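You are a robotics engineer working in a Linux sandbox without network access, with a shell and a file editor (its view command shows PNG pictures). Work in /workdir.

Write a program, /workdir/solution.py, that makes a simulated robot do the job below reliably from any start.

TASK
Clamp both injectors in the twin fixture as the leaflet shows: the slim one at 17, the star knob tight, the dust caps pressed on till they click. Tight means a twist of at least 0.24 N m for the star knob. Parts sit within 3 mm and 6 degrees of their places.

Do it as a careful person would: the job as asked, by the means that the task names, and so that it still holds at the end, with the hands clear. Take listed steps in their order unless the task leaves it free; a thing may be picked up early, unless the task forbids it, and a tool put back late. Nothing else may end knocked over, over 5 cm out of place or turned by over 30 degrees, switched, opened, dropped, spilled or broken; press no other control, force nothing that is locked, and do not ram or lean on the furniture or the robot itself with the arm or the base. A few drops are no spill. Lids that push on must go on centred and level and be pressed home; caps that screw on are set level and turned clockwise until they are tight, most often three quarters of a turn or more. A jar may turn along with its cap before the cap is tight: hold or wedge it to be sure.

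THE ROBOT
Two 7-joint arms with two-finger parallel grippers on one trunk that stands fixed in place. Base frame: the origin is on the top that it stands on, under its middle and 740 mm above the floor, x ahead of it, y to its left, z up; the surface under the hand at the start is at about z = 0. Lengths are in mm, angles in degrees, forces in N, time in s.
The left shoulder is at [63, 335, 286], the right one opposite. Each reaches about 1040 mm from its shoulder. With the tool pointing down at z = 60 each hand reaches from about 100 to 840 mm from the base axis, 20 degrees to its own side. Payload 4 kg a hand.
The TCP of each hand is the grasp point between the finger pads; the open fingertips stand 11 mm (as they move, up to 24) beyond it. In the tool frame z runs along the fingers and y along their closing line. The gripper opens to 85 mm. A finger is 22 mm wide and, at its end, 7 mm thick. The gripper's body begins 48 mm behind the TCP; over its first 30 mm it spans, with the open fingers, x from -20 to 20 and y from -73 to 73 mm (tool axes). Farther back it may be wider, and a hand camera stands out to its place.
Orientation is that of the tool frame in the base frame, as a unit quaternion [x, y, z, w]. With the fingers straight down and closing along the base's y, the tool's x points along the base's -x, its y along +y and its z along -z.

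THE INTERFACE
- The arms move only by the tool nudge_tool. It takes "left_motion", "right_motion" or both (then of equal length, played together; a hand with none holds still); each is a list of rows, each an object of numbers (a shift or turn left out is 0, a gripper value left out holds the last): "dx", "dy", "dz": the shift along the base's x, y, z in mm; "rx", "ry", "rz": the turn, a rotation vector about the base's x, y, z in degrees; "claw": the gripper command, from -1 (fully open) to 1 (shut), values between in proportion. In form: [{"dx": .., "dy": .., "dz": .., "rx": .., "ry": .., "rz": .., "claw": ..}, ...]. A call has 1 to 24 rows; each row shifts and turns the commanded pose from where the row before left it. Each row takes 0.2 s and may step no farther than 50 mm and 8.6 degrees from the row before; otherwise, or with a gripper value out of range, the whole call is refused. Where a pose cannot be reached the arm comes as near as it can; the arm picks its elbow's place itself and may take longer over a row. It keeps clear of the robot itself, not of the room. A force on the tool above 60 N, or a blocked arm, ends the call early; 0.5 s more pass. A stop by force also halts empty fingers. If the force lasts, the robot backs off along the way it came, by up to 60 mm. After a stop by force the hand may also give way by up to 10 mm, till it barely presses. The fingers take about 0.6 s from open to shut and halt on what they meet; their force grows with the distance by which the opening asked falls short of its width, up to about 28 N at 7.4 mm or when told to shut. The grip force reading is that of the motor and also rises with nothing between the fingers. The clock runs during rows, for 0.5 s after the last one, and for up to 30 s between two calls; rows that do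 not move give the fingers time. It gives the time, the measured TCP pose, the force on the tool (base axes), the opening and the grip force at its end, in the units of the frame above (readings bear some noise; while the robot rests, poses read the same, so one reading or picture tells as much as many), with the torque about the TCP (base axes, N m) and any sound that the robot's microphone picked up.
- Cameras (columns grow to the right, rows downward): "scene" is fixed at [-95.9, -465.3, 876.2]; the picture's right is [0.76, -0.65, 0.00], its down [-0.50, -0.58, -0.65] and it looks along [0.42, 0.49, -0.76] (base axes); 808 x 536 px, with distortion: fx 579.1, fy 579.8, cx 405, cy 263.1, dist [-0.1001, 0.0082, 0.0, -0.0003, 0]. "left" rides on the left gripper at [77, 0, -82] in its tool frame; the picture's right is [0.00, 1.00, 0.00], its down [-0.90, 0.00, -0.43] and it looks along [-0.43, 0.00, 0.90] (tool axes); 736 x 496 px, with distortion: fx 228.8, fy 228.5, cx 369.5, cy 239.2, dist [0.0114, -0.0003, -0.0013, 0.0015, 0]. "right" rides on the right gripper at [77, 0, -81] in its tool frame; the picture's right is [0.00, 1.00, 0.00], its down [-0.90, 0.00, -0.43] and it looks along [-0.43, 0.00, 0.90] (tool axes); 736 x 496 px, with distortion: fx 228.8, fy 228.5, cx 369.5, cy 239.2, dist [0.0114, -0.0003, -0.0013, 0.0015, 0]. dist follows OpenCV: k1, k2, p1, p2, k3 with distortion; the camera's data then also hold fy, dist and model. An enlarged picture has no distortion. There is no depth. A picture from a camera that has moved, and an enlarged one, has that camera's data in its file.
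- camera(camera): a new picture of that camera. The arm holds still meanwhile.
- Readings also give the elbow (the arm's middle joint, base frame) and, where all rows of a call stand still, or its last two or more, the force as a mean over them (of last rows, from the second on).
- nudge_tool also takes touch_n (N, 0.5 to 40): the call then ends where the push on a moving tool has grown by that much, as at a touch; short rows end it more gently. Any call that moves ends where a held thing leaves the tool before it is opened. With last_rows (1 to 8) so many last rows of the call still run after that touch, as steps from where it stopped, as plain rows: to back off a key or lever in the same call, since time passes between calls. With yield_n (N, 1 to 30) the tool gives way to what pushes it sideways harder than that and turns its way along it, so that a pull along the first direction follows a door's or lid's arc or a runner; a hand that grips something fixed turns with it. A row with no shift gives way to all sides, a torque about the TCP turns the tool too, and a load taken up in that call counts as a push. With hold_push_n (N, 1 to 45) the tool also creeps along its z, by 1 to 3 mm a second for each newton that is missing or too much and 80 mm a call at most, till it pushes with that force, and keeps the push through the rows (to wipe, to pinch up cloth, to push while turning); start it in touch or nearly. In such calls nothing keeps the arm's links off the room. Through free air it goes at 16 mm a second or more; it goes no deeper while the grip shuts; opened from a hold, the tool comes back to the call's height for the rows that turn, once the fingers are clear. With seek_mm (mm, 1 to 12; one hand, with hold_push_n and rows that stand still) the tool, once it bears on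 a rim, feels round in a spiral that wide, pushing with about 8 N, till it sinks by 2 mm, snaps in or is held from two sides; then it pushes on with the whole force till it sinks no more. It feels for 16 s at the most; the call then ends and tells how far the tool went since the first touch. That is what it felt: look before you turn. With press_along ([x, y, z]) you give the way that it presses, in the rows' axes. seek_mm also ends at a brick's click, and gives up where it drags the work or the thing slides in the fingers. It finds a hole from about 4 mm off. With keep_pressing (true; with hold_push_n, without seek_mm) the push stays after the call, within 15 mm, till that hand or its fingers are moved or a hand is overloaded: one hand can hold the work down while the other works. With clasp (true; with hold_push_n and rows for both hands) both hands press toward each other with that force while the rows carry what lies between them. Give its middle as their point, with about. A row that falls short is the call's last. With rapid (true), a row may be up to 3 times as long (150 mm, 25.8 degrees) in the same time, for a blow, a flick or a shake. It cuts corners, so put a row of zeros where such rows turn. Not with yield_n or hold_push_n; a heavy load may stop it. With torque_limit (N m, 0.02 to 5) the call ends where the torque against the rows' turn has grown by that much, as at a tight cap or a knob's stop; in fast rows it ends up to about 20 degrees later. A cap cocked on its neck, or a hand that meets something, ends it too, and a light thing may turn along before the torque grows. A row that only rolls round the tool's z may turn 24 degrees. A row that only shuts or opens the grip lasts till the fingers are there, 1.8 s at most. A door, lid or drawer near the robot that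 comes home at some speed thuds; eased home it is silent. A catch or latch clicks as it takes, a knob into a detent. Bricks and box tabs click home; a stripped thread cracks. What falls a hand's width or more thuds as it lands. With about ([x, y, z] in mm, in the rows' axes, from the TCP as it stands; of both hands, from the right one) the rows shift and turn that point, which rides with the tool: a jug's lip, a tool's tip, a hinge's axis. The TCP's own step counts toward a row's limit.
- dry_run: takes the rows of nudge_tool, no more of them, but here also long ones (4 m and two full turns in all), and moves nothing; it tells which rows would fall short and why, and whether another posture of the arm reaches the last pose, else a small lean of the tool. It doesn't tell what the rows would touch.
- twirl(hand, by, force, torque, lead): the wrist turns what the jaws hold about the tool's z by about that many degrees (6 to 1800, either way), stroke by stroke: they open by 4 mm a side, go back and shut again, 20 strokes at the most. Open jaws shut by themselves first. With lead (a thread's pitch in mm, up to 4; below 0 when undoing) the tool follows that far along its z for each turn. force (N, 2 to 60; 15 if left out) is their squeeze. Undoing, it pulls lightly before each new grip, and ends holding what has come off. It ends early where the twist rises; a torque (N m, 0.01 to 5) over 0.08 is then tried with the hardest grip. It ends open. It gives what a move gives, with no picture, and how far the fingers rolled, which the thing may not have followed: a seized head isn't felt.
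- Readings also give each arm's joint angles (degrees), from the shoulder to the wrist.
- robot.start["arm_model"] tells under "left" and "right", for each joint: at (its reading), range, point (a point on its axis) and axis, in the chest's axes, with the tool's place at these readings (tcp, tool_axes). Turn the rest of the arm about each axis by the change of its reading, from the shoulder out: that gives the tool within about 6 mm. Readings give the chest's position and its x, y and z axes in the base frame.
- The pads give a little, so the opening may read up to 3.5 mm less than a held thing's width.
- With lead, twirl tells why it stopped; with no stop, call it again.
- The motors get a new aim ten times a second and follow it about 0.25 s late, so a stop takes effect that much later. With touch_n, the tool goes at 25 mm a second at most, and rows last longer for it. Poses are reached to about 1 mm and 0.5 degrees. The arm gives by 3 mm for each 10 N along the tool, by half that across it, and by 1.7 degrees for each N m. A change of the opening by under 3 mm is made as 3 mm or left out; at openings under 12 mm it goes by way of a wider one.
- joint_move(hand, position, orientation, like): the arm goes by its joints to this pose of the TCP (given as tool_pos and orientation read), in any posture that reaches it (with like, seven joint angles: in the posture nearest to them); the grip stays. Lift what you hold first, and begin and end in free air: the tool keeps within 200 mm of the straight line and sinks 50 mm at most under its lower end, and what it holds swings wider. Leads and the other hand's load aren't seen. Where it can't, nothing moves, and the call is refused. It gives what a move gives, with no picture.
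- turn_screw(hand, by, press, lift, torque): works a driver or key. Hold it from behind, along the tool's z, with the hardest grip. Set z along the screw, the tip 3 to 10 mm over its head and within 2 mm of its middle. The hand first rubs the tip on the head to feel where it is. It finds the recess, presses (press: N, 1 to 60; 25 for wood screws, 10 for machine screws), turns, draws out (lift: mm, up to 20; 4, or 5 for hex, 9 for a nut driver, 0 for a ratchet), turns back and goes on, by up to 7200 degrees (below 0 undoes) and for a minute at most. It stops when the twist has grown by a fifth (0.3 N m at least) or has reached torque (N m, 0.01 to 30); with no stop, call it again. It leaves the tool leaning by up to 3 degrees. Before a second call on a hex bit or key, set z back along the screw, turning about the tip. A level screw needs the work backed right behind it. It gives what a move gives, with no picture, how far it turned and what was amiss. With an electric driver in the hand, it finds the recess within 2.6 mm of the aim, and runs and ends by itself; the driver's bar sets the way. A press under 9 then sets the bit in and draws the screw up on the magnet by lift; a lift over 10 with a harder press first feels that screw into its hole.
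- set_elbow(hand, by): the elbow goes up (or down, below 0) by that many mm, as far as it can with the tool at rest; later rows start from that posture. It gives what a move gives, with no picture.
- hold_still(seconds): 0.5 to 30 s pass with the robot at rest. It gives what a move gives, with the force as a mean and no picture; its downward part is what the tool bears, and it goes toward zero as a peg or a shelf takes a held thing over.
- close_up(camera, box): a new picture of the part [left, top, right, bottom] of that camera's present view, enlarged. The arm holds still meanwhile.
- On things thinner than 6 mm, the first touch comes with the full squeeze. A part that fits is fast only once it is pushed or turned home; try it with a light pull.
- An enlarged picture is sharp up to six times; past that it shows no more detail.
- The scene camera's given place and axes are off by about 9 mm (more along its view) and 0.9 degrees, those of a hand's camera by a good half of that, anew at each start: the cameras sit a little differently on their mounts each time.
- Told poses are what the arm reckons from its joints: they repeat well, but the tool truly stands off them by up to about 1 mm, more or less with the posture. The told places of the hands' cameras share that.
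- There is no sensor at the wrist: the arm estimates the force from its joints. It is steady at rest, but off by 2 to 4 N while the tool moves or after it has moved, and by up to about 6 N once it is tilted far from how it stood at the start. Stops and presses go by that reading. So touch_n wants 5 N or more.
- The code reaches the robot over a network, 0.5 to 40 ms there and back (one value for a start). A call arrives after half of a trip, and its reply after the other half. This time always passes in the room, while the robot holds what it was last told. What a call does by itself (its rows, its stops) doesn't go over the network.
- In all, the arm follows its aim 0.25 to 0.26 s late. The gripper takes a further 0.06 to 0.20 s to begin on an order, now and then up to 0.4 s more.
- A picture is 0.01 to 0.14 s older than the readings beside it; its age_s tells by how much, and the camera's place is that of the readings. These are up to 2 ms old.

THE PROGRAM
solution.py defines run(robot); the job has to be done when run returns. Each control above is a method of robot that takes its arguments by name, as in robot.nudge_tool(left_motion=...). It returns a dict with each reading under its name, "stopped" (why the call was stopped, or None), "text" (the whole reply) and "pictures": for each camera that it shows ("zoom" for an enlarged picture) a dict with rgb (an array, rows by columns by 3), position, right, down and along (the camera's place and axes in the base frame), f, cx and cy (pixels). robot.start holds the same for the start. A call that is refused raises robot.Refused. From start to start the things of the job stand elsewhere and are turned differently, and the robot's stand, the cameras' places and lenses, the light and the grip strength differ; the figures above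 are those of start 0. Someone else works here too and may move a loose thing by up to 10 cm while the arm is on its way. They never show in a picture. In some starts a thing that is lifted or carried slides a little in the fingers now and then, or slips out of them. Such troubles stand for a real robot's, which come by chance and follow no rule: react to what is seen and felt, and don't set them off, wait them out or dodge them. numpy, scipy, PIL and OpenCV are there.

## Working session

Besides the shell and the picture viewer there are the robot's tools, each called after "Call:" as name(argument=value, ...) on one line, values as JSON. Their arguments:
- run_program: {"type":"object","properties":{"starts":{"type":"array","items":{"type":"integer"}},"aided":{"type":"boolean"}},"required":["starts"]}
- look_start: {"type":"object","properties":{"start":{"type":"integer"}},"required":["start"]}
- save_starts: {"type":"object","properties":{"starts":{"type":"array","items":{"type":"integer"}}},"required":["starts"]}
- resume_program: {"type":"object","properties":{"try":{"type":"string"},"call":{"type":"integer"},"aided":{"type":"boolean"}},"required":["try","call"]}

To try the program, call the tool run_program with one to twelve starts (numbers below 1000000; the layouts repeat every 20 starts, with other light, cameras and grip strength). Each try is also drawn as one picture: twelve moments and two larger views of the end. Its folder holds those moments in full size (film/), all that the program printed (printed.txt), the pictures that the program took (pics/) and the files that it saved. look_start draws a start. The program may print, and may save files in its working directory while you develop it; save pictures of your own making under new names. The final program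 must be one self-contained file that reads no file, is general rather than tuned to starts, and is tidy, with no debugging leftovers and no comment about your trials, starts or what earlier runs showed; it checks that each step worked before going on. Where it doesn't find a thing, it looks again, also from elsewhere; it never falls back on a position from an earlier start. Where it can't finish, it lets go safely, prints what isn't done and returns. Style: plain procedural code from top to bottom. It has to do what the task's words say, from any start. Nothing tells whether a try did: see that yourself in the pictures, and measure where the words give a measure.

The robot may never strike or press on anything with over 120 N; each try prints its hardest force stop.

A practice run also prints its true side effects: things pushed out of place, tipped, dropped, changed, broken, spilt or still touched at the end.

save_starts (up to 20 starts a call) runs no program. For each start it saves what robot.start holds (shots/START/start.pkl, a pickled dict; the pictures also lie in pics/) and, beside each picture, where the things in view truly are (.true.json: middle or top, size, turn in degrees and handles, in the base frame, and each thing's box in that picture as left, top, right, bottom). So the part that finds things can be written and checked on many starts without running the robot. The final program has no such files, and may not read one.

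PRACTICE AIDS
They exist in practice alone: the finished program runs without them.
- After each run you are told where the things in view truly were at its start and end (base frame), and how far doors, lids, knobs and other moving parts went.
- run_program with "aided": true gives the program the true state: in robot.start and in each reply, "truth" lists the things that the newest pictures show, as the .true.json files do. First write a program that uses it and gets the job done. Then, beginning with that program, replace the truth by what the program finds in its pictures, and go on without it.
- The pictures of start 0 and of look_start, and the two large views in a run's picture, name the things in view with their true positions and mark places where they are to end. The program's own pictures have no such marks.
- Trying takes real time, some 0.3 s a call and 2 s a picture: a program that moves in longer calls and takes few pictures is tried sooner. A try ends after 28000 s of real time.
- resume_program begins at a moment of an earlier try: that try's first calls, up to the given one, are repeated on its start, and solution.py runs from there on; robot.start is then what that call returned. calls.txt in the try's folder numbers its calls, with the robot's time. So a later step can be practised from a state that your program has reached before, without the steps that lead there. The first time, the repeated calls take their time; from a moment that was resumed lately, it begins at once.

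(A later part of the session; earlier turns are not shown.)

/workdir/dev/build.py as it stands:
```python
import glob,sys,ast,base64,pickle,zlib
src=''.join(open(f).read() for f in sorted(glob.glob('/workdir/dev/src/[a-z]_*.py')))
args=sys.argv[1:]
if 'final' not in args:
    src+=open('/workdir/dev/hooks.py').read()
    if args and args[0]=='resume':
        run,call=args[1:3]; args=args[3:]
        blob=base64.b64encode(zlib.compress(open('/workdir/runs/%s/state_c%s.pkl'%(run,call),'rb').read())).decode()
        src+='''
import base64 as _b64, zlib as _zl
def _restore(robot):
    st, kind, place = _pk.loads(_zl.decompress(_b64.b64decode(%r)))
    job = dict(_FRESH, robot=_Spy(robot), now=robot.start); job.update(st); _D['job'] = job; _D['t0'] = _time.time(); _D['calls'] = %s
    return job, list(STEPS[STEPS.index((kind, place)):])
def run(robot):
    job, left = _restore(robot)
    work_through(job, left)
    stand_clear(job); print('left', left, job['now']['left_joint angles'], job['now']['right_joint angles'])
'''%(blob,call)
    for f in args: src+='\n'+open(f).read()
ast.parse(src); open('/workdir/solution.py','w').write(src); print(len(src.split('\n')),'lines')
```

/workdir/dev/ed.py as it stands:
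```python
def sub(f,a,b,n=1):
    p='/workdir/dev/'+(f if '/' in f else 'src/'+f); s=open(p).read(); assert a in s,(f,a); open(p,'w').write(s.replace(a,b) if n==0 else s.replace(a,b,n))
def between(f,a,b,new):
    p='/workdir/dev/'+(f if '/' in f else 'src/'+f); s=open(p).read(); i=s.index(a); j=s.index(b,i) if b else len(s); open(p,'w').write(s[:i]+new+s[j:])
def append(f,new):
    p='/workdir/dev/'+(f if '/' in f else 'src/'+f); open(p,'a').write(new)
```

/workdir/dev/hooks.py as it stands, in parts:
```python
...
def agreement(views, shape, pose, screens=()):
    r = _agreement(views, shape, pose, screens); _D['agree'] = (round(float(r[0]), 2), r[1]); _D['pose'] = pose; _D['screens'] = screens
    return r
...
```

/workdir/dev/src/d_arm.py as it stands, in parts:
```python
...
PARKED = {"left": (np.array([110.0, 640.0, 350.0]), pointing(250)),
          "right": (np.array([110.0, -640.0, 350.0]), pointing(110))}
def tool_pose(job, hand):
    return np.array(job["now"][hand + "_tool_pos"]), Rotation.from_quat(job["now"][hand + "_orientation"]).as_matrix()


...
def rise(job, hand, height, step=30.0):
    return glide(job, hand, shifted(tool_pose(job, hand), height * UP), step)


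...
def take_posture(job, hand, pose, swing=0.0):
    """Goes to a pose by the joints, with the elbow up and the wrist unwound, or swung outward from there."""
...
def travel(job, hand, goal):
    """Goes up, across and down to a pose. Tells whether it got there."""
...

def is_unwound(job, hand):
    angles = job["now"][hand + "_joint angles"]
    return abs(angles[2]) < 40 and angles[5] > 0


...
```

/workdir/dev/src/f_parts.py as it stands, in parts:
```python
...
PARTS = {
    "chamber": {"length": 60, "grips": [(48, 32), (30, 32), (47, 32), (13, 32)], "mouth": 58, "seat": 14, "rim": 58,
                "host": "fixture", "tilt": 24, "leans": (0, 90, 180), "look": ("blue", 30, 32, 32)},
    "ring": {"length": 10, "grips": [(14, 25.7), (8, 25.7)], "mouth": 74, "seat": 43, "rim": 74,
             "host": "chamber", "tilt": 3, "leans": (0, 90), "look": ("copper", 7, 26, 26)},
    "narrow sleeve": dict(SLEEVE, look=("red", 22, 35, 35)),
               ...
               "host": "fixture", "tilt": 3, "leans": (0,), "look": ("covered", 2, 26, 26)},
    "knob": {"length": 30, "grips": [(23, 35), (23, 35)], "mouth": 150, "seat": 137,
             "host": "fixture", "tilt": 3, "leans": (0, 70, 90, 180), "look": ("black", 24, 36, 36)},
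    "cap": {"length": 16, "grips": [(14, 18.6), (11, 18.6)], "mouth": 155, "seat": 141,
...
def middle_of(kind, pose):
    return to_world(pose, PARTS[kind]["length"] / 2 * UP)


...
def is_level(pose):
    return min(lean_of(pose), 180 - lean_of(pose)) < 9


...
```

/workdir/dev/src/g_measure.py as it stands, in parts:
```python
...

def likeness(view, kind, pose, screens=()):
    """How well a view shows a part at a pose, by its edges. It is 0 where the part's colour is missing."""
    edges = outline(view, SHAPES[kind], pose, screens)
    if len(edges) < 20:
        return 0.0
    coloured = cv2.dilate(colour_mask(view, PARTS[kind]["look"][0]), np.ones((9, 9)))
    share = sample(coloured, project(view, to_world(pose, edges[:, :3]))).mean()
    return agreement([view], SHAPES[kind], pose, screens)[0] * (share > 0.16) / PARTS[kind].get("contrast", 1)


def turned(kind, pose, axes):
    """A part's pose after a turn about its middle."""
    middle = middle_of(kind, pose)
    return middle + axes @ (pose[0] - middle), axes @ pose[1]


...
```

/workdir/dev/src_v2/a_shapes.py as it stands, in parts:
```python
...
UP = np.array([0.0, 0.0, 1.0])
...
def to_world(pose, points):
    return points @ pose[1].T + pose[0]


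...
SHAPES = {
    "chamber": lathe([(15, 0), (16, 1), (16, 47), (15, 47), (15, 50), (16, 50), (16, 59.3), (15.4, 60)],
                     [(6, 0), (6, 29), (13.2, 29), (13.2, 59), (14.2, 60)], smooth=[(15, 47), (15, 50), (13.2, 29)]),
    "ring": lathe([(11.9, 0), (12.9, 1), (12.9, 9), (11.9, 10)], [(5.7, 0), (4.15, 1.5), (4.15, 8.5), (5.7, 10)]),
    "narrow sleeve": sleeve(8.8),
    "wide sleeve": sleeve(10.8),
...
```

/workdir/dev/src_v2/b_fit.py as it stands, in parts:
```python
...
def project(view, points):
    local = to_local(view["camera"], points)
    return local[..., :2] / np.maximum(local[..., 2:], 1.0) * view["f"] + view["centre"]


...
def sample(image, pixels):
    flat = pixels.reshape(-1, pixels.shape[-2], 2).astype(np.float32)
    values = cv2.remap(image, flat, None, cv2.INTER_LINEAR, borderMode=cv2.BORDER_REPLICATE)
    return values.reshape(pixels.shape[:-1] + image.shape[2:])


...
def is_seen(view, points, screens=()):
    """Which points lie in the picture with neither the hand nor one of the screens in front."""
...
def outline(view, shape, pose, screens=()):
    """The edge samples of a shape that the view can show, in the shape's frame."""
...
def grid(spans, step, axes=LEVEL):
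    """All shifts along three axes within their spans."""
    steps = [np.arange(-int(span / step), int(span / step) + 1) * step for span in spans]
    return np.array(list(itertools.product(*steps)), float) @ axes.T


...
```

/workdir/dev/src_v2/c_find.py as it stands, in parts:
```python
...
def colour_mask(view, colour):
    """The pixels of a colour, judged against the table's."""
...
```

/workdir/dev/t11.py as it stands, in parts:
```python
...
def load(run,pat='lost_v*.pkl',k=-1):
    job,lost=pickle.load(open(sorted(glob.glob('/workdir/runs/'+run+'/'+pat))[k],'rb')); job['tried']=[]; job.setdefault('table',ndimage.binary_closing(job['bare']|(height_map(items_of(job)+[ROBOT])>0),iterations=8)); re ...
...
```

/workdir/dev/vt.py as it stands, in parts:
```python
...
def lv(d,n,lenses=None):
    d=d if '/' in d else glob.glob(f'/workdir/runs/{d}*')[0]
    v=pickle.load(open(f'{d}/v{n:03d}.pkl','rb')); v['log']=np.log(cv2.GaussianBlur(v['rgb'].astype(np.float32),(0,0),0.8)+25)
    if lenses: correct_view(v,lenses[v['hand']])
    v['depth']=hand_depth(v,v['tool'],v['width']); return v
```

View /workdir/pics/m2.png

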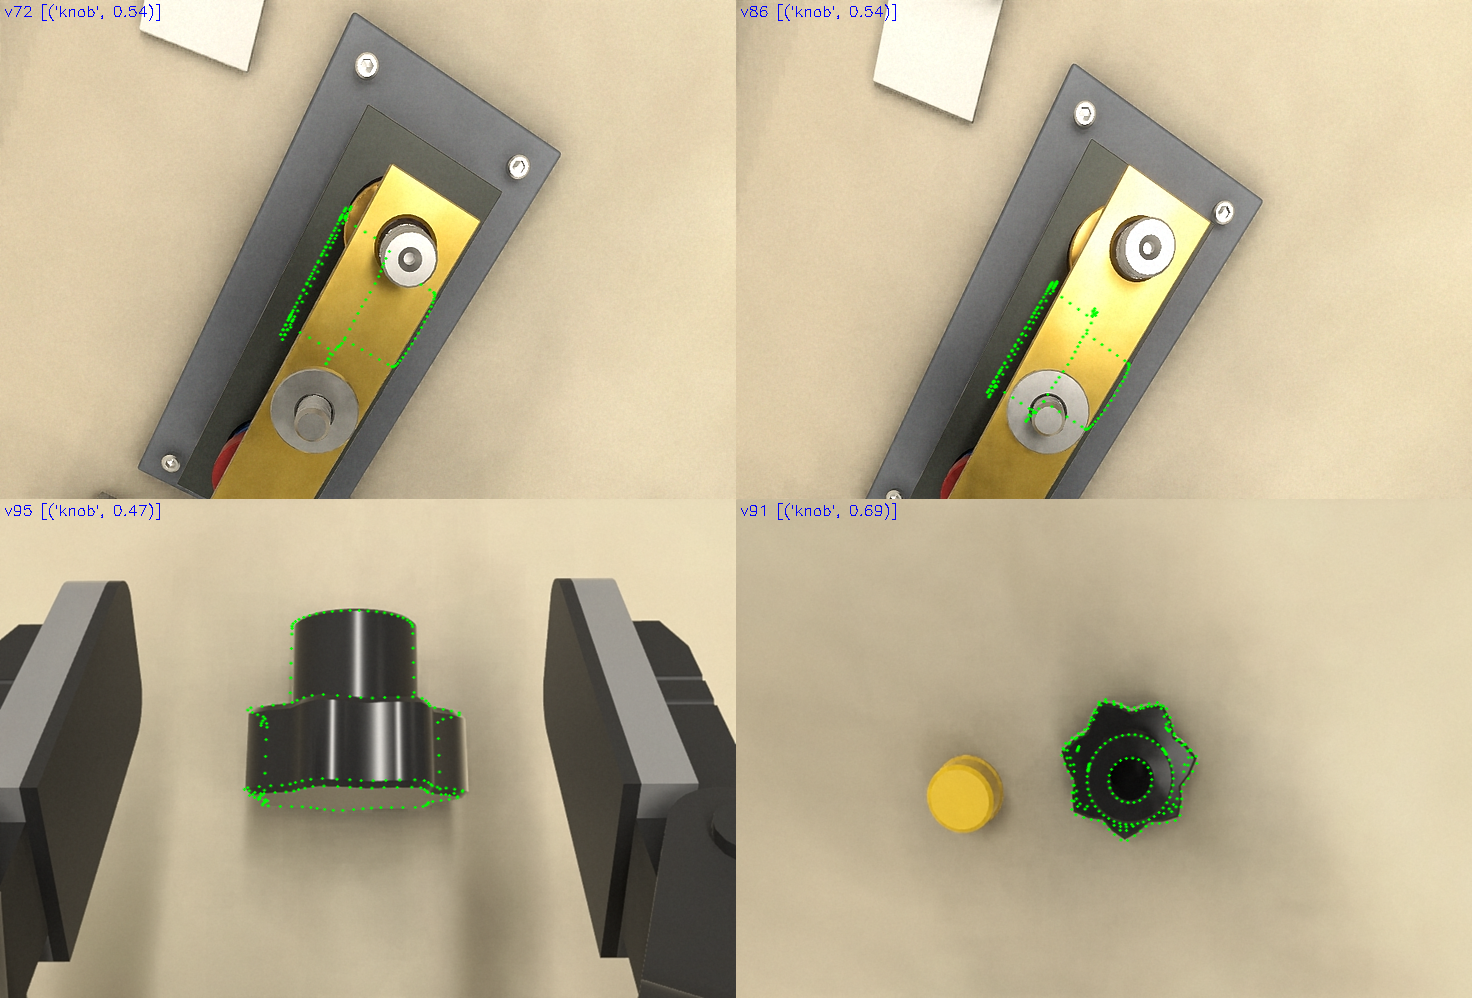

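View /workdir/pics/m1.png

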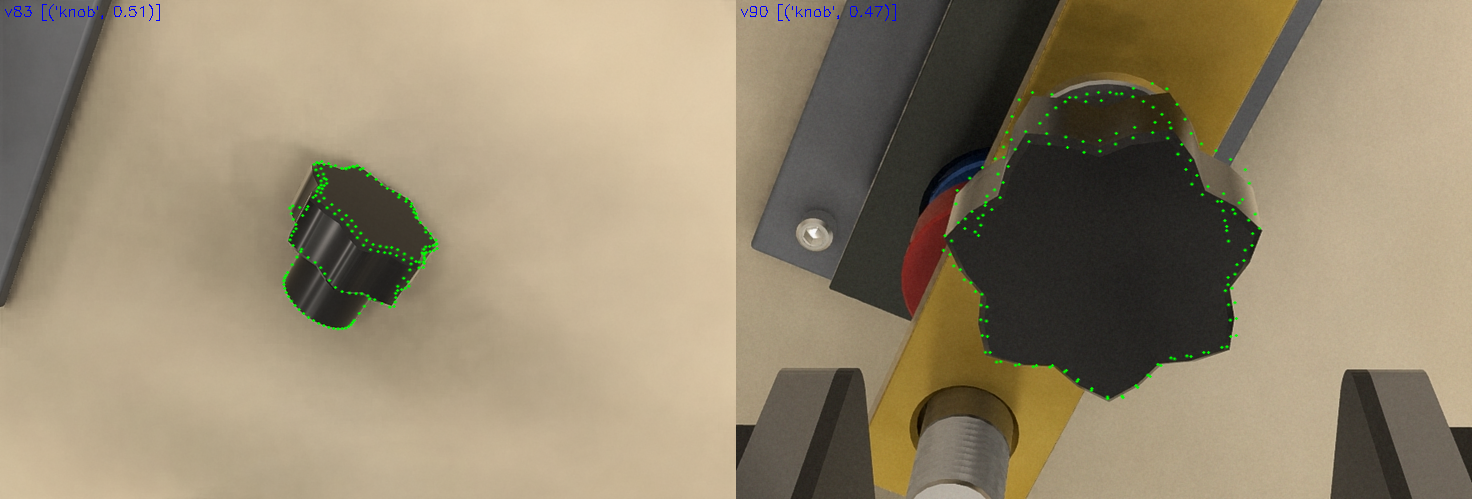

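```bash
cd /workdir && cat > /tmp/t14.py <<'EOF'
exec(open('/workdir/dev/vt.py').read())
T=[];F=[]
for d in sorted(glob.glob('/workdir/runs/02[0-2]_*')+glob.glob('/workdir/runs/018_*')):
    try: fits=pickle.load(open(d+'/fits.pkl','rb'))
    except: continue
    for n,by,kind,pose,sc,scr in fits:
        if kind!='knob' or by=='measure_held': continue
        v=lv(d,n); tr=v['truth']; tr=tr.get('things',[]) if isinstance(tr,dict) else tr
        t=[x for x in tr if x['name']=='star knob']
        err=np.linalg.norm(middle_of(kind,pose)-t[0]['centre']) if t else 99
        pts=to_world(pose,grid((7,7,12),3.5)+15*UP); pts=pts[is_seen(v,pts)]
        share=sample(colour_mask(v,'black'),project(v,pts)).mean() if len(pts) else -1
        (T if err<5 else F).append((sc[0],round(float(share),2)))
print('true',sorted(T)); print('false',sorted(F))
EOF
python3 /tmp/t14.py
```

```text
true [(0.47, 0.87), (0.47, 0.99), (0.47, 1.0), (0.51, 0.97), (0.53, 1.0), (0.53, 1.0), (0.57, 1.0), (0.59, 1.0), (0.59, 1.0), (0.59, 1.0), (0.59, 1.0), (0.6, 1.0), (0.63, 0.66), (0.63, 1.0), (0.63, 1.0), (0.63, 1.0), (0.64, 1.0), (0.64, 1.0), (0.64, 1.0), (0.64, 1.0), (0.64, 1.0), (0.64, 1.0), (0.64, 1.0), (0.65, 1.0), (0.65, 1.0), (0.65, 1.0), (0.66, 0.56), (0.66, 1.0), (0.66, 1.0), (0.66, 1.0), (0.66, 1.0), (0.67, 1.0), (0.67, 1.0), (0.67, 1.0), (0.67, 1.0), (0.67, 1.0), (0.67, 1.0), (0.68, 1.0), (0.68, 1.0), (0.68, 1.0), (0.68, 1.0), (0.68, 1.0), (0.69, 0.99), (0.69, 1.0), (0.69, 1.0), (0.69, 1.0), (0.69, 1.0), (0.69, 1.0), (0.7, 0.99), (0.7, 1.0), (0.7, 1.0), (0.71, 1.0), (0.72, 0.95), (0.72, 1.0), (0.72, 1.0), (0.73, 1.0), (0.74, 0.98), (0.75, 1.0), (0.77, 1.0), (0.8, 0.87)]
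false [(0.0, 0.0), (0.0, 0.0), (0.1, 0.05), (0.11, 0.07), (0.15, 0.06), (0.19, 0.08), (0.22, 0.01), (0.26, 0.02), (0.37, 0.0), (0.38, 0.01), (0.4, 0.44), (0.4, 0.56), (0.42, 0.0), (0.42, 0.0), (0.48, 1.0), (0.49, 0.08), (0.5, 0.05), (0.51, 0.0), (0.54, 0.01), (0.54, 0.03)]
```

```bash
cd /workdir && cat > /tmp/e5.py <<'EOF'
exec(open('/workdir/dev/ed.py').read())
between('g_measure.py','def likeness','def turned','''def likeness(view, kind, pose, screens=()):
    """How well a view shows a part at a pose, by its edges. It is 0 where the part's colour is missing."""
    spots = outline(view, SHAPES[kind], pose, screens)[:, :3]
    if len(spots) < 20:
        return 0.0
    if kind == "knob" and not is_level(pose):  # Any dark straight edge would pass for its side.
        spots = grid((7, 7, 12), 3.5) + 15 * UP
    coloured = cv2.dilate(colour_mask(view, PARTS[kind]["look"][0]), np.ones((9, 9)))
    share = sample(coloured, project(view, to_world(pose, spots))).mean()
    return agreement([view], SHAPES[kind], pose, screens)[0] * (share > 0.19) / PARTS[kind].get("contrast", 1)


''')
sub('f_parts.py','''"mouth": 150, "seat": 137,
             "host"''','''"mouth": 150, "seat": 137, "contrast": 0.85,
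             "host"''')
between('d_arm.py','def is_unwound',None,'''def is_flipped(job, hand):
    return job["now"][hand + "_joint angles"][5] < 0


def park(job, hand):
    """Takes a hand aside and sets its arm in order. A flipped wrist comes back by way of the stretched hand."""
    if hand in job["parked"]:
        return
    arrived = travel(job, hand, PARKED[hand])
    if not arrived:
        rise(job, hand, max(0.0, PARKED[hand][0][2] - tool_pose(job, hand)[0][2]))
    if not arrived or is_flipped(job, hand) or abs(job["now"][hand + "_joint angles"][2]) > 40:
        if not take_posture(job, hand, PARKED[hand]):
            take_posture(job, hand, PARKED[hand], swing=60)
            take_posture(job, hand, PARKED[hand])
    job["parked"].add(hand)


def make_way_for(job, hand):
    """Parks the other hand, and this one too if its wrist has flipped."""
    park(job, "right" if hand == "left" else "left")
    if is_flipped(job, hand):
        park(job, hand)
''')
EOF
python3 /tmp/e5.py; grep -h -o "pick \(True\|False\).*" runs/02[0-2]*/log.txt | sed 's/.*\[//; s/\]//' | python3 -c "
import sys,numpy as np
A=np.array([[float(x) for x in l.split(',')] for l in sys.stdin])
print(len(A),(A[:,5]<0).sum()); print(A[A[:,5]<0].astype(int).tolist())"; grep -h -B3 -A6 "REFUSED" runs/022*/log.txt | cut -c1-200
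```

```text
202 22
[[-60, -46, -120, 145, 9, -44, -49], [58, 66, 45, 131, 95, -96, 11], [74, 61, 32, 136, -26, -48, -38], [-27, 91, 92, 137, 131, -97, -95], [-86, 56, 55, 138, 109, -91, 14], [-89, 50, 44, 139, 107, -81, 10], [-69, 67, 68, 142, 99, -98, -166], [30, 10, 54, 127, 169, -47, -62], [40, 58, 80, 141, 125, -59, -93], [55, 100, 102, 133, 85, -56, -172], [53, 82, 74, 129, 78, -23, -169], [76, 63, 66, 88, 120, -70, -85], [57, 49, 58, 117, 123, -49, -56], [77, 42, 45, 115, 134, -42, -25], [83, 61, 48, 129, -2, -30, -58], [81, 60, 22, 101, -26, -29, -10], [36, 54, 11, 108, -127, -52, 26], [-59, 81, -110, 98, -103, -117, 176], [-58, 59, -66, 98, -124, -56, 16], [42, 58, -36, 125, -11, -45, 41], [-14, 43, -70, 134, 14, -12, 40], [56, 55, 32, 120, -155, -40, 37]]
 336.0 c202   <nudge_tool glide ["stopped in row 11 (right hand): the force on the tool changed by as much as was asked; the commanded pose now lies on the row's line, as far along as the tool got"]
 338.6 c202   push {'touch_n': 7.0} False foot 16.0 xy [-0.22  0.59] F [0.3, 0.7, 0.5] w 31.9
 340.9 c204  set_down [ 462. -292.   13.] 77.8 
 346.4 c206   REFUSED joint_move it found no way there; nothing moved
 346.4 c206 posture right 0 False [-1.0, 21.0, 108.0, 100.0, 160.0, -88.0, -139.0]
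 355.3 c207 posture right 60 True [-48.0, -0.0, 33.0, 99.0, 1.0, 22.0, 10.0]
 359.0 c208 posture right 0 True [-48.0, -1.0, 34.0, 99.0, 0.0, 81.0, 11.0]
 359.0 c209  plan ('left', 'cost', 19, 'pick', [470, -68, 26, 208, 56, 0], 'grip', [26, 16, 0, False], 'end', [274, -3, 91, 273, -22, 0], None) cpu 0.3
 368.6 c213   standing v48 narrow sleeve True (0.83, 0) [ 463.24 -293.68   12.19] lean 76.6 Terr [-0.7 -0.6 -0.1] tilt 76 pick_up
 372.6 c216   standing v49 narrow sleeve True (0.87, 0) [ 463.39 -293.63   12.25] lean 76.4 Terr [-0.5 -0.6  0. ] tilt 76 pick_up
--
 326.1 c190   push {'touch_n': 7.0} False foot 14.2 xy [-0.51 -0.34] F [-0.4, -0.6, -0.8] w 31.6
 328.2 c193   seated v47 True (0.93, 298) [-0.39  0.5   0.43] 0.1 Terr [-0.1  0.4 -0.2] tilt 0
 328.2 c193 STEP chamber -52.0 real 280
 333.8 c195   REFUSED joint_move it found no way there; nothing moved
 333.8 c195 posture left 0 False [-136.0, 48.0, -118.0, 97.0, -137.0, -106.0, 131.0]
 342.6 c196 posture left 60 True [-81.0, 0.0, 0.0, 98.0, -2.0, 21.0, 13.0]
 346.3 c197 posture left 0 True [-78.0, 0.0, 3.0, 98.0, -0.0, 81.0, 11.0]
 346.3 c198  plan ('right', 'cost', 26, 'pick', [536, 82, 28, 199, -35, 0], 'grip', [30, 16, 0, False], 'end', [276, 12, 37, 308, 55, 0], ('TO', [126.0, -102.0, 0.0], 0.0)) cpu 0.6
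 356.1 c202   standing v48 chamber True (0.89, 0) [174.35  -9.24  15.4 ] lean 90.0 Terr [ 0.3  0.2 -0.6] tilt 90 pick_up
 360.2 c205   standing v49 chamber True (0.88, 0) [174.04  -9.23  15.99] lean 90.0 Terr [0.  0.2 0. ] tilt 90 pick_up
```

```bash
cd /workdir && sed -i "s/^_CHANCE, _SHARE = .*/_CHANCE, _SHARE = {k: .3 for k in PARTS}, (0.05, 1.0)/" dev/drop.py && python3 dev/build.py dev/drop.py
```

```text
2019 lines
```

Call:
run_program(starts=[71,72,73,74,75,76,77,78], aided=true)

```text
start 71: the program ran to its end; ended at 795 s after 383 calls; force stops 0; side effects: none; picture: runs/023_start71/film.png
truly, at the start (base frame, mm): spray chamber middle [480.0, 317.0, 30.0], turned -67.0 degrees; nozzle seat ring middle [394.0, 617.0, 5.0], turned 38.0 degrees; narrow clamping sleeve middle [145.0, -10.0, 16.0], turned 174.0 degrees; slim injector middle [403.0, 477.0, 64.0], turned -87.0 degrees; spray chamber middle [158.0, 291.0, 30.0], turned -169.0 degrees; nozzle seat ring middle [549.0, 466.0, 5.0], turned 39.0 degrees; wide clamping sleeve middle [484.0, 104.0, 16.0], turned 162.0 degrees; thick injector middle [407.0, 410.0, 64.0], turned -87.0 degrees; clamp bridge middle [449.0, -102.0, 18.0], turned -91.0 degrees; clamp washer middle [442.0, 27.0, 14.0], turned -95.0 degrees; inlet dust cap middle [193.0, -198.0, 8.0], turned 49.0 degrees; inlet dust cap middle [208.0, -158.0, 8.0], turned 6.0 degrees; star knob middle [199.0, -17.0, 15.0], turned 6.0 degrees; washer perch middle [442.0, 27.0, 6.0], turned -95.0 degrees; clamp rest middle [449.0, -102.0, 7.0], turned -91.0 degrees; injector rack middle [405.0, 442.0, 26.0], turned -87.0 degrees
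truly, at the end (base frame, mm): spray chamber middle [335.0, 247.0, 44.0], turned -57.0 degrees; nozzle seat ring middle [335.0, 143.0, 48.0], turned 30.0 degrees; narrow clamping sleeve middle [336.0, 247.0, 70.0], turned 123.0 degrees; slim injector middle [336.0, 247.0, 95.0], turned -91.0 degrees; spray chamber middle [335.0, 143.0, 44.0], turned 158.0 degrees; nozzle seat ring middle [335.0, 248.0, 48.0], turned 54.0 degrees; wide clamping sleeve middle [335.0, 143.0, 70.0], turned -139.0 degrees; thick injector middle [335.0, 143.0, 95.0], turned -90.0 degrees; clamp bridge middle [335.0, 195.0, 128.0], turned -90.0 degrees; clamp washer middle [335.0, 195.0, 135.0], turned 180.0 degrees; inlet dust cap middle [335.0, 143.0, 149.0], turned 141.0 degrees; inlet dust cap middle [336.0, 247.0, 149.0], turned 46.0 degrees; star knob middle [335.0, 195.0, 152.0], turned 164.0 degrees; square-bore drive hub middle [305.0, -525.0, 13.0], turned -78.0 degrees; spacer collar middle [275.0, -405.0, 5.0], turned -90.0 degrees
Both injectors are clamped, the knob is tight and both caps have clicked.

start 72: the program ran to its end; ended at 1325 s after 774 calls; force stops 0; side effects: none; picture: runs/023_start72/film.png
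truly, at the start (base frame, mm): spray chamber middle [315.0, 184.0, 30.0], turned -144.0 degrees; nozzle seat ring middle [283.0, 343.0, 5.0], turned -11.0 degrees; narrow clamping sleeve middle [403.0, 27.0, 16.0], turned 35.0 degrees; slim injector middle [399.0, 286.0, 64.0], turned -88.0 degrees; spray chamber middle [115.0, 131.0, 30.0], turned 47.0 degrees; nozzle seat ring middle [198.0, 37.0, 5.0], turned -157.0 degrees; wide clamping sleeve middle [194.0, -329.0, 16.0], turned -52.0 degrees; thick injector middle [401.0, 218.0, 64.0], turned -88.0 degrees; clamp bridge middle [469.0, -300.0, 18.0], turned -83.0 degrees; clamp washer middle [377.0, -154.0, 14.0], turned -88.0 degrees; inlet dust cap middle [219.0, -400.0, 8.0], turned -27.0 degrees; inlet dust cap middle [282.0, -444.0, 8.0], turned -61.0 degrees; star knob middle [190.0, -217.0, 15.0], turned -72.0 degrees; washer perch middle [377.0, -154.0, 6.0], turned -88.0 degrees; injector fixture leaflet middle [591.0, 73.0, 133.0], turned -82.0 degrees; clamp rest middle [469.0, -300.0, 7.0], turned -83.0 degrees
truly, at the end (base frame, mm): spray chamber middle [335.0, 47.0, 44.0], turned 64.0 degrees; nozzle seat ring middle [335.0, 47.0, 48.0], turned 83.0 degrees; narrow clamping sleeve middle [335.0, 47.0, 70.0], turned 31.0 degrees; slim injector middle [334.0, 47.0, 95.0], turned -86.0 degrees; spray chamber middle [335.0, -57.0, 44.0], turned -45.0 degrees; nozzle seat ring middle [335.0, -57.0, 48.0], turned 17.0 degrees; wide clamping sleeve middle [335.0, -57.0, 70.0], turned 128.0 degrees; thick injector middle [335.0, -57.0, 95.0], turned -89.0 degrees; clamp bridge middle [335.0, -5.0, 128.0], turned 90.0 degrees; clamp washer middle [335.0, -5.0, 135.0], turned -30.0 degrees;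 inlet dust cap middle [219.0, -400.0, 8.0], turned -27.0 degrees; inlet dust cap middle [277.0, -466.0, 8.0], turned -86.0 degrees; star knob middle [331.0, -663.0, 17.0], turned -85.0 degrees; spacer collar middle [275.0, -605.0, 5.0], turned -90.0 degrees; square-bore drive hub middle [305.0, -725.0, 13.0], turned -78.0 degrees; thread guard cap middle [350.0, -600.0, 7.0], turned -90.0 degrees
Not done: knob on the stud, cap at 17, cap at 21

start 73: the program ran to its end; ended at 1101 s after 529 calls; force stops 0; side effects: none; picture: runs/023_start73/film.png
truly, at the start (base frame, mm): spray chamber middle [460.0, 103.0, 30.0], turned -118.0 degrees; nozzle seat ring middle [199.0, 258.0, 5.0], turned 1.0 degrees; narrow clamping sleeve middle [321.0, 292.0, 16.0], turned -176.0 degrees; slim injector middle [444.0, 367.0, 64.0], turned -76.0 degrees; spray chamber middle [465.0, 172.0, 30.0], turned 55.0 degrees; nozzle seat ring middle [221.0, 406.0, 5.0], turned -62.0 degrees; wide clamping sleeve middle [213.0, 69.0, 16.0], turned 103.0 degrees; thick injector middle [460.0, 301.0, 64.0], turned -76.0 degrees; clamp bridge middle [429.0, -141.0, 18.0], turned -85.0 degrees; clamp washer middle [325.0, -30.0, 14.0], turned -60.0 degrees; inlet dust cap middle [149.0, -189.0, 8.0], turned 53.0 degrees; inlet dust cap middle [251.0, -159.0, 8.0], turned -160.0 degrees; star knob middle [222.0, -25.0, 15.0], turned -92.0 degrees; washer perch middle [325.0, -30.0, 6.0], turned -60.0 degrees; clamp rest middle [429.0, -141.0, 7.0], turned -85.0 degrees; injector fixture leaflet middle [612.0, 158.0, 133.0], turned -93.0 degrees
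truly, at the end (base frame, mm): spray chamber middle [335.0, 93.0, 44.0], turned -58.0 degrees; nozzle seat ring middle [335.0, 197.0, 48.0], turned 115.0 degrees; narrow clamping sleeve middle [335.0, 197.0, 70.0], turned -148.0 degrees; slim injector middle [335.0, 196.0, 95.0], turned -146.0 degrees; spray chamber middle [335.0, 197.0, 44.0], turned -87.0 degrees; nozzle seat ring middle [335.0, 93.0, 48.0], turned 33.0 degrees; wide clamping sleeve middle [335.0, 93.0, 70.0], turned 169.0 degrees; thick injector middle [335.0, 93.0, 95.0], turned 134.0 degrees; clamp bridge middle [335.0, 145.0, 128.0], turned -90.0 degrees; clamp washer middle [335.0, 145.0, 135.0], turned -30.0 degrees; inlet dust cap middle [335.0, 93.0, 149.0], turned 143.0 degrees; inlet dust cap middle [335.0, 196.0, 149.0], turned -70.0 degrees; star knob middle [335.0, 145.0, 152.0], turned -162.0 degrees; square-bore drive hub middle [305.0, -575.0, 13.0], turned -78.0 degrees; spacer collar middle [275.0, -455.0, 5.0], turned -90.0 degrees
Both injectors are clamped, the knob is tight and both caps have clicked.

start 74: the program ran to its end; ended at 994 s after 527 calls; force stops 0; side effects: none; picture: runs/023_start74/film.png
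truly, at the start (base frame, mm): spray chamber middle [289.0, 474.0, 30.0], turned 7.0 degrees; nozzle seat ring middle [279.0, 284.0, 5.0], turned -164.0 degrees; narrow clamping sleeve middle [185.0, 11.0, 16.0], turned 39.0 degrees; slim injector middle [346.0, 318.0, 64.0], turned -61.0 degrees; spray chamber middle [473.0, 70.0, 30.0], turned -67.0 degrees; nozzle seat ring middle [452.0, 123.0, 5.0], turned -175.0 degrees; wide clamping sleeve middle [159.0, -164.0, 16.0], turned 141.0 degrees; thick injector middle [380.0, 259.0, 64.0], turned -61.0 degrees; clamp bridge middle [474.0, -139.0, 18.0], turned -88.0 degrees; clamp washer middle [260.0, -128.0, 14.0], turned -110.0 degrees; inlet dust cap middle [232.0, -343.0, 8.0], turned 37.0 degrees; inlet dust cap middle [385.0, -280.0, 8.0], turned -42.0 degrees; star knob middle [361.0, -211.0, 15.0], turned 145.0 degrees; injector rack middle [364.0, 287.0, 26.0], turned -61.0 degrees; injector fixture leaflet middle [629.0, 45.0, 133.0], turned -90.0 degrees; washer perch middle [260.0, -128.0, 6.0], turned -110.0 degrees
truly, at the end (base frame, mm): spray chamber middle [335.0, -7.0, 44.0], turned -24.0 degrees; nozzle seat ring middle [335.0, -7.0, 48.0], turned -54.0 degrees; narrow clamping sleeve middle [335.0, 97.0, 70.0], turned 30.0 degrees; slim injector middle [336.0, 97.0, 95.0], turned -90.0 degrees; spray chamber middle [335.0, 97.0, 44.0], turned -46.0 degrees; nozzle seat ring middle [335.0, 97.0, 48.0], turned -129.0 degrees; wide clamping sleeve middle [334.0, -7.0, 70.0], turned -130.0 degrees; thick injector middle [334.0, -7.0, 95.0], turned -110.0 degrees; clamp bridge middle [335.0, 45.0, 128.0], turned 90.0 degrees; clamp washer middle [335.0, 45.0, 135.0], turned -167.0 degrees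; inlet dust cap middle [336.0, 97.0, 149.0], turned 147.0 degrees; inlet dust cap middle [334.0, -7.0, 149.0], turned 88.0 degrees; star knob middle [335.0, 45.0, 152.0], turned -95.0 degrees; spacer collar middle [275.0, -555.0, 5.0], turned -90.0 degrees; square-bore drive hub middle [305.0, -675.0, 13.0], turned -78.0 degrees; thread guard cap middle [350.0, -550.0, 7.0], turned -90.0 degrees
Both injectors are clamped, the knob is tight and both caps have clicked.

start 75: the program ran to its end; ended at 807 s after 497 calls; force stops 0; side effects: none; picture: runs/023_start75/film.png
truly, at the start (base frame, mm): spray chamber middle [357.0, -30.0, 30.0], turned -65.0 degrees; nozzle seat ring middle [211.0, 256.0, 5.0], turned 30.0 degrees; narrow clamping sleeve middle [137.0, 158.0, 16.0], turned 14.0 degrees; slim injector middle [323.0, 265.0, 64.0], turned -65.0 degrees; spray chamber middle [187.0, 517.0, 30.0], turned -39.0 degrees; nozzle seat ring middle [175.0, 383.0, 5.0], turned -54.0 degrees; wide clamping sleeve middle [182.0, -371.0, 16.0], turned 8.0 degrees; thick injector middle [352.0, 203.0, 64.0], turned -65.0 degrees; clamp bridge middle [380.0, -187.0, 18.0], turned -86.0 degrees; clamp washer middle [132.0, -21.0, 14.0], turned -88.0 degrees; inlet dust cap middle [160.0, -166.0, 8.0], turned 154.0 degrees; inlet dust cap middle [114.0, -106.0, 8.0], turned 132.0 degrees; star knob middle [211.0, -213.0, 15.0], turned -66.0 degrees; injector fixture leaflet middle [520.0, 167.0, 133.0], turned -88.0 degrees; injector rack middle [338.0, 233.0, 26.0], turned -65.0 degrees; clamp rest middle [380.0, -187.0, 7.0], turned -86.0 degrees
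truly, at the end (base frame, mm): spray chamber middle [251.0, 123.0, 88.0], turned 65.0 degrees; nozzle seat ring middle [211.0, 256.0, 5.0], turned 30.0 degrees; narrow clamping sleeve middle [137.0, 158.0, 16.0], turned 14.0 degrees; slim injector middle [323.0, 265.0, 64.0], turned -65.0 degrees; spray chamber middle [289.0, 527.0, 30.0], turned 43.0 degrees; nozzle seat ring middle [175.0, 383.0, 5.0], turned -54.0 degrees; wide clamping sleeve middle [182.0, -371.0, 16.0], turned 8.0 degrees; thick injector middle [352.0, 203.0, 64.0], turned -65.0 degrees; clamp bridge middle [380.0, -187.0, 18.0], turned -86.0 degrees; clamp washer middle [132.0, -21.0, 14.0], turned -88.0 degrees; inlet dust cap middle [160.0, -166.0, 8.0], turned 154.0 degrees; inlet dust cap middle [114.0, -106.0, 8.0], turned 132.0 degrees; star knob middle [211.0, -213.0, 15.0], turned -66.0 degrees; square-bore drive hub middle [205.0, -625.0, 13.0], turned -78.0 degrees; spacer collar middle [175.0, -505.0, 5.0], turned -90.0 degrees; drive pin middle [325.0, -623.0, 26.0], turned -90.0 degrees
Not done: chamber at 17, chamber at 21, ring at 17, ring at 21, narrow sleeve at 17, wide sleeve at 21, slim injector at 17, thick injector at 21, bridge on the stud, washer on the stud, knob on the stud, cap at 17, cap at 21

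start 76: the program ran to its end; ended at 813 s after 396 calls; force stops 0; side effects: none; picture: runs/023_start76/film.png
truly, at the start (base frame, mm): spray chamber middle [326.0, 28.0, 30.0], turned -163.0 degrees; nozzle seat ring middle [-10.0, 256.0, 5.0], turned 115.0 degrees; narrow clamping sleeve middle [374.0, 144.0, 16.0], turned -133.0 degrees; slim injector middle [228.0, 360.0, 64.0], turned -79.0 degrees; spray chamber middle [359.0, 267.0, 30.0], turned -152.0 degrees; nozzle seat ring middle [224.0, 515.0, 5.0], turned 137.0 degrees; wide clamping sleeve middle [328.0, -66.0, 16.0], turned -90.0 degrees; thick injector middle [241.0, 293.0, 64.0], turned -79.0 degrees; clamp bridge middle [389.0, -182.0, 18.0], turned -93.0 degrees; clamp washer middle [155.0, -49.0, 14.0], turned -68.0 degrees; inlet dust cap middle [54.0, -228.0, 8.0], turned 137.0 degrees; inlet dust cap middle [287.0, -288.0, 8.0], turned -107.0 degrees; star knob middle [196.0, -241.0, 15.0], turned -30.0 degrees; injector fixture leaflet middle [528.0, 126.0, 133.0], turned -91.0 degrees; clamp rest middle [389.0, -182.0, 7.0], turned -93.0 degrees; injector rack middle [234.0, 325.0, 26.0], turned -79.0 degrees
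truly, at the end (base frame, mm): spray chamber middle [235.0, 147.0, 44.0], turned -104.0 degrees; narrow clamping sleeve middle [235.0, 147.0, 70.0], turned -73.0 degrees; slim injector middle [234.0, 147.0, 95.0], turned -49.0 degrees; spray chamber middle [235.0, 43.0, 44.0], turned -111.0 degrees; nozzle seat ring middle [235.0, 147.0, 48.0], turned 83.0 degrees; wide clamping sleeve middle [235.0, 43.0, 70.0], turned 0.0 degrees; thick injector middle [236.0, 43.0, 95.0], turned 32.0 degrees; clamp bridge middle [235.0, 94.0, 128.0], turned -90.0 degrees; clamp washer middle [235.0, 95.0, 135.0], turned -170.0 degrees; inlet dust cap middle [236.0, 43.0, 149.0], turned 77.0 degrees; inlet dust cap middle [234.0, 147.0, 149.0], turned -85.0 degrees; star knob middle [235.0, 95.0, 152.0], turned -30.0 degrees; square-bore drive hub middle [205.0, -625.0, 13.0], turned -78.0 degrees; spacer collar middle [175.0, -505.0, 5.0], turned -90.0 degrees; drive pin middle [325.0, -623.0, 26.0], turned -90.0 degrees; drive pin middle [325.0, -581.0, 26.0], turned -90.0 degrees
Both injectors are clamped, the knob is tight and both caps have clicked.

start 77: the program ran to its end; ended at 634 s after 373 calls; force stops 0; side effects: none; picture: runs/023_start77/film.png
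truly, at the start (base frame, mm): spray chamber middle [371.0, 243.0, 30.0], turned 94.0 degrees; nozzle seat ring middle [222.0, 325.0, 5.0], turned 9.0 degrees; narrow clamping sleeve middle [183.0, -140.0, 16.0], turned 143.0 degrees; slim injector middle [478.0, 314.0, 64.0], turned -113.0 degrees; spray chamber middle [205.0, 39.0, 30.0], turned 30.0 degrees; nozzle seat ring middle [321.0, 418.0, 5.0], turned -15.0 degrees; wide clamping sleeve middle [323.0, -306.0, 16.0], turned 73.0 degrees; thick injector middle [451.0, 251.0, 64.0], turned -113.0 degrees; clamp bridge middle [437.0, -35.0, 18.0], turned -82.0 degrees; clamp washer middle [250.0, -69.0, 14.0], turned -113.0 degrees; inlet dust cap middle [248.0, -178.0, 8.0], turned -7.0 degrees; inlet dust cap middle [453.0, -178.0, 8.0], turned -27.0 degrees; star knob middle [389.0, -157.0, 15.0], turned -38.0 degrees; washer perch middle [250.0, -69.0, 6.0], turned -113.0 degrees; clamp rest middle [437.0, -35.0, 7.0], turned -82.0 degrees; injector rack middle [464.0, 281.0, 26.0], turned -113.0 degrees
truly, at the end (base frame, mm): spray chamber middle [335.0, 43.0, 44.0], turned 127.0 degrees; nozzle seat ring middle [335.0, 146.0, 48.0], turned -87.0 degrees; narrow clamping sleeve middle [335.0, 146.0, 70.0], turned -126.0 degrees; slim injector middle [336.0, 146.0, 95.0], turned -91.0 degrees; spray chamber middle [335.0, 147.0, 44.0], turned -61.0 degrees; nozzle seat ring middle [335.0, 44.0, 48.0], turned -32.0 degrees; wide clamping sleeve middle [335.0, 44.0, 70.0], turned 168.0 degrees; thick injector middle [335.0, 44.0, 95.0], turned -90.0 degrees; clamp bridge middle [533.0, -31.0, 14.0], turned -90.0 degrees; clamp washer middle [250.0, -69.0, 14.0], turned -113.0 degrees; inlet dust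 cap middle [248.0, -178.0, 8.0], turned -7.0 degrees; inlet dust cap middle [453.0, -178.0, 8.0], turned -27.0 degrees; star knob middle [389.0, -157.0, 15.0], turned -38.0 degrees; square-bore drive hub middle [305.0, -625.0, 13.0], turned -78.0 degrees; spacer collar middle [275.0, -505.0, 5.0], turned -90.0 degrees; thread guard cap middle [350.0, -500.0, 7.0], turned -90.0 degrees
Not done: bridge on the stud, washer on the stud, knob on the stud, cap at 17, cap at 21

start 78: the program ran to its end; ended at 1489 s after 740 calls; force stops 0; side effects: none; picture: runs/023_start78/film.png
truly, at the start (base frame, mm): spray chamber middle [257.0, 340.0, 30.0], turned 75.0 degrees; nozzle seat ring middle [388.0, 197.0, 5.0], turned -97.0 degrees; narrow clamping sleeve middle [316.0, 200.0, 16.0], turned -43.0 degrees; slim injector middle [366.0, 341.0, 64.0], turned -88.0 degrees; spray chamber middle [428.0, 458.0, 30.0], turned 87.0 degrees; nozzle seat ring middle [230.0, 242.0, 5.0], turned 62.0 degrees; wide clamping sleeve middle [441.0, -49.0, 16.0], turned -117.0 degrees; thick injector middle [369.0, 273.0, 64.0], turned -88.0 degrees; clamp bridge middle [479.0, -193.0, 18.0], turned -90.0 degrees; clamp washer middle [225.0, -71.0, 14.0], turned -123.0 degrees; inlet dust cap middle [112.0, -255.0, 8.0], turned -162.0 degrees; inlet dust cap middle [308.0, -160.0, 8.0], turned -152.0 degrees; star knob middle [298.0, -217.0, 15.0], turned -21.0 degrees; injector fixture leaflet middle [593.0, 129.0, 133.0], turned -90.0 degrees; injector rack middle [368.0, 306.0, 26.0], turned -88.0 degrees; clamp rest middle [479.0, -193.0, 7.0], turned -90.0 degrees
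truly, at the end (base frame, mm): spray chamber middle [335.0, 97.0, 44.0], turned 136.0 degrees; nozzle seat ring middle [335.0, -7.0, 48.0], turned 31.0 degrees; narrow clamping sleeve middle [335.0, 97.0, 70.0], turned -29.0 degrees; slim injector middle [335.0, 97.0, 95.0], turned 26.0 degrees; spray chamber middle [335.0, -7.0, 44.0], turned 37.0 degrees; nozzle seat ring middle [335.0, 98.0, 48.0], turned -43.0 degrees; wide clamping sleeve middle [335.0, -7.0, 70.0], turned -30.0 degrees; thick injector middle [335.0, -7.0, 95.0], turned -6.0 degrees; clamp bridge middle [335.0, 45.0, 128.0], turned 90.0 degrees; clamp washer middle [335.0, 45.0, 135.0], turned 18.0 degrees; inlet dust cap middle [335.0, -7.0, 149.0], turned 49.0 degrees; inlet dust cap middle [335.0, 97.0, 149.0], turned -122.0 degrees; star knob middle [335.0, 45.0, 152.0], turned -6.0 degrees; spacer collar middle [275.0, -555.0, 5.0], turned -90.0 degrees; square-bore drive hub middle [305.0, -675.0, 13.0], turned -78.0 degrees; thread guard cap middle [350.0, -550.0, 7.0], turned -90.0 degrees
Both injectors are clamped, the knob is tight and both caps have clicked.
```

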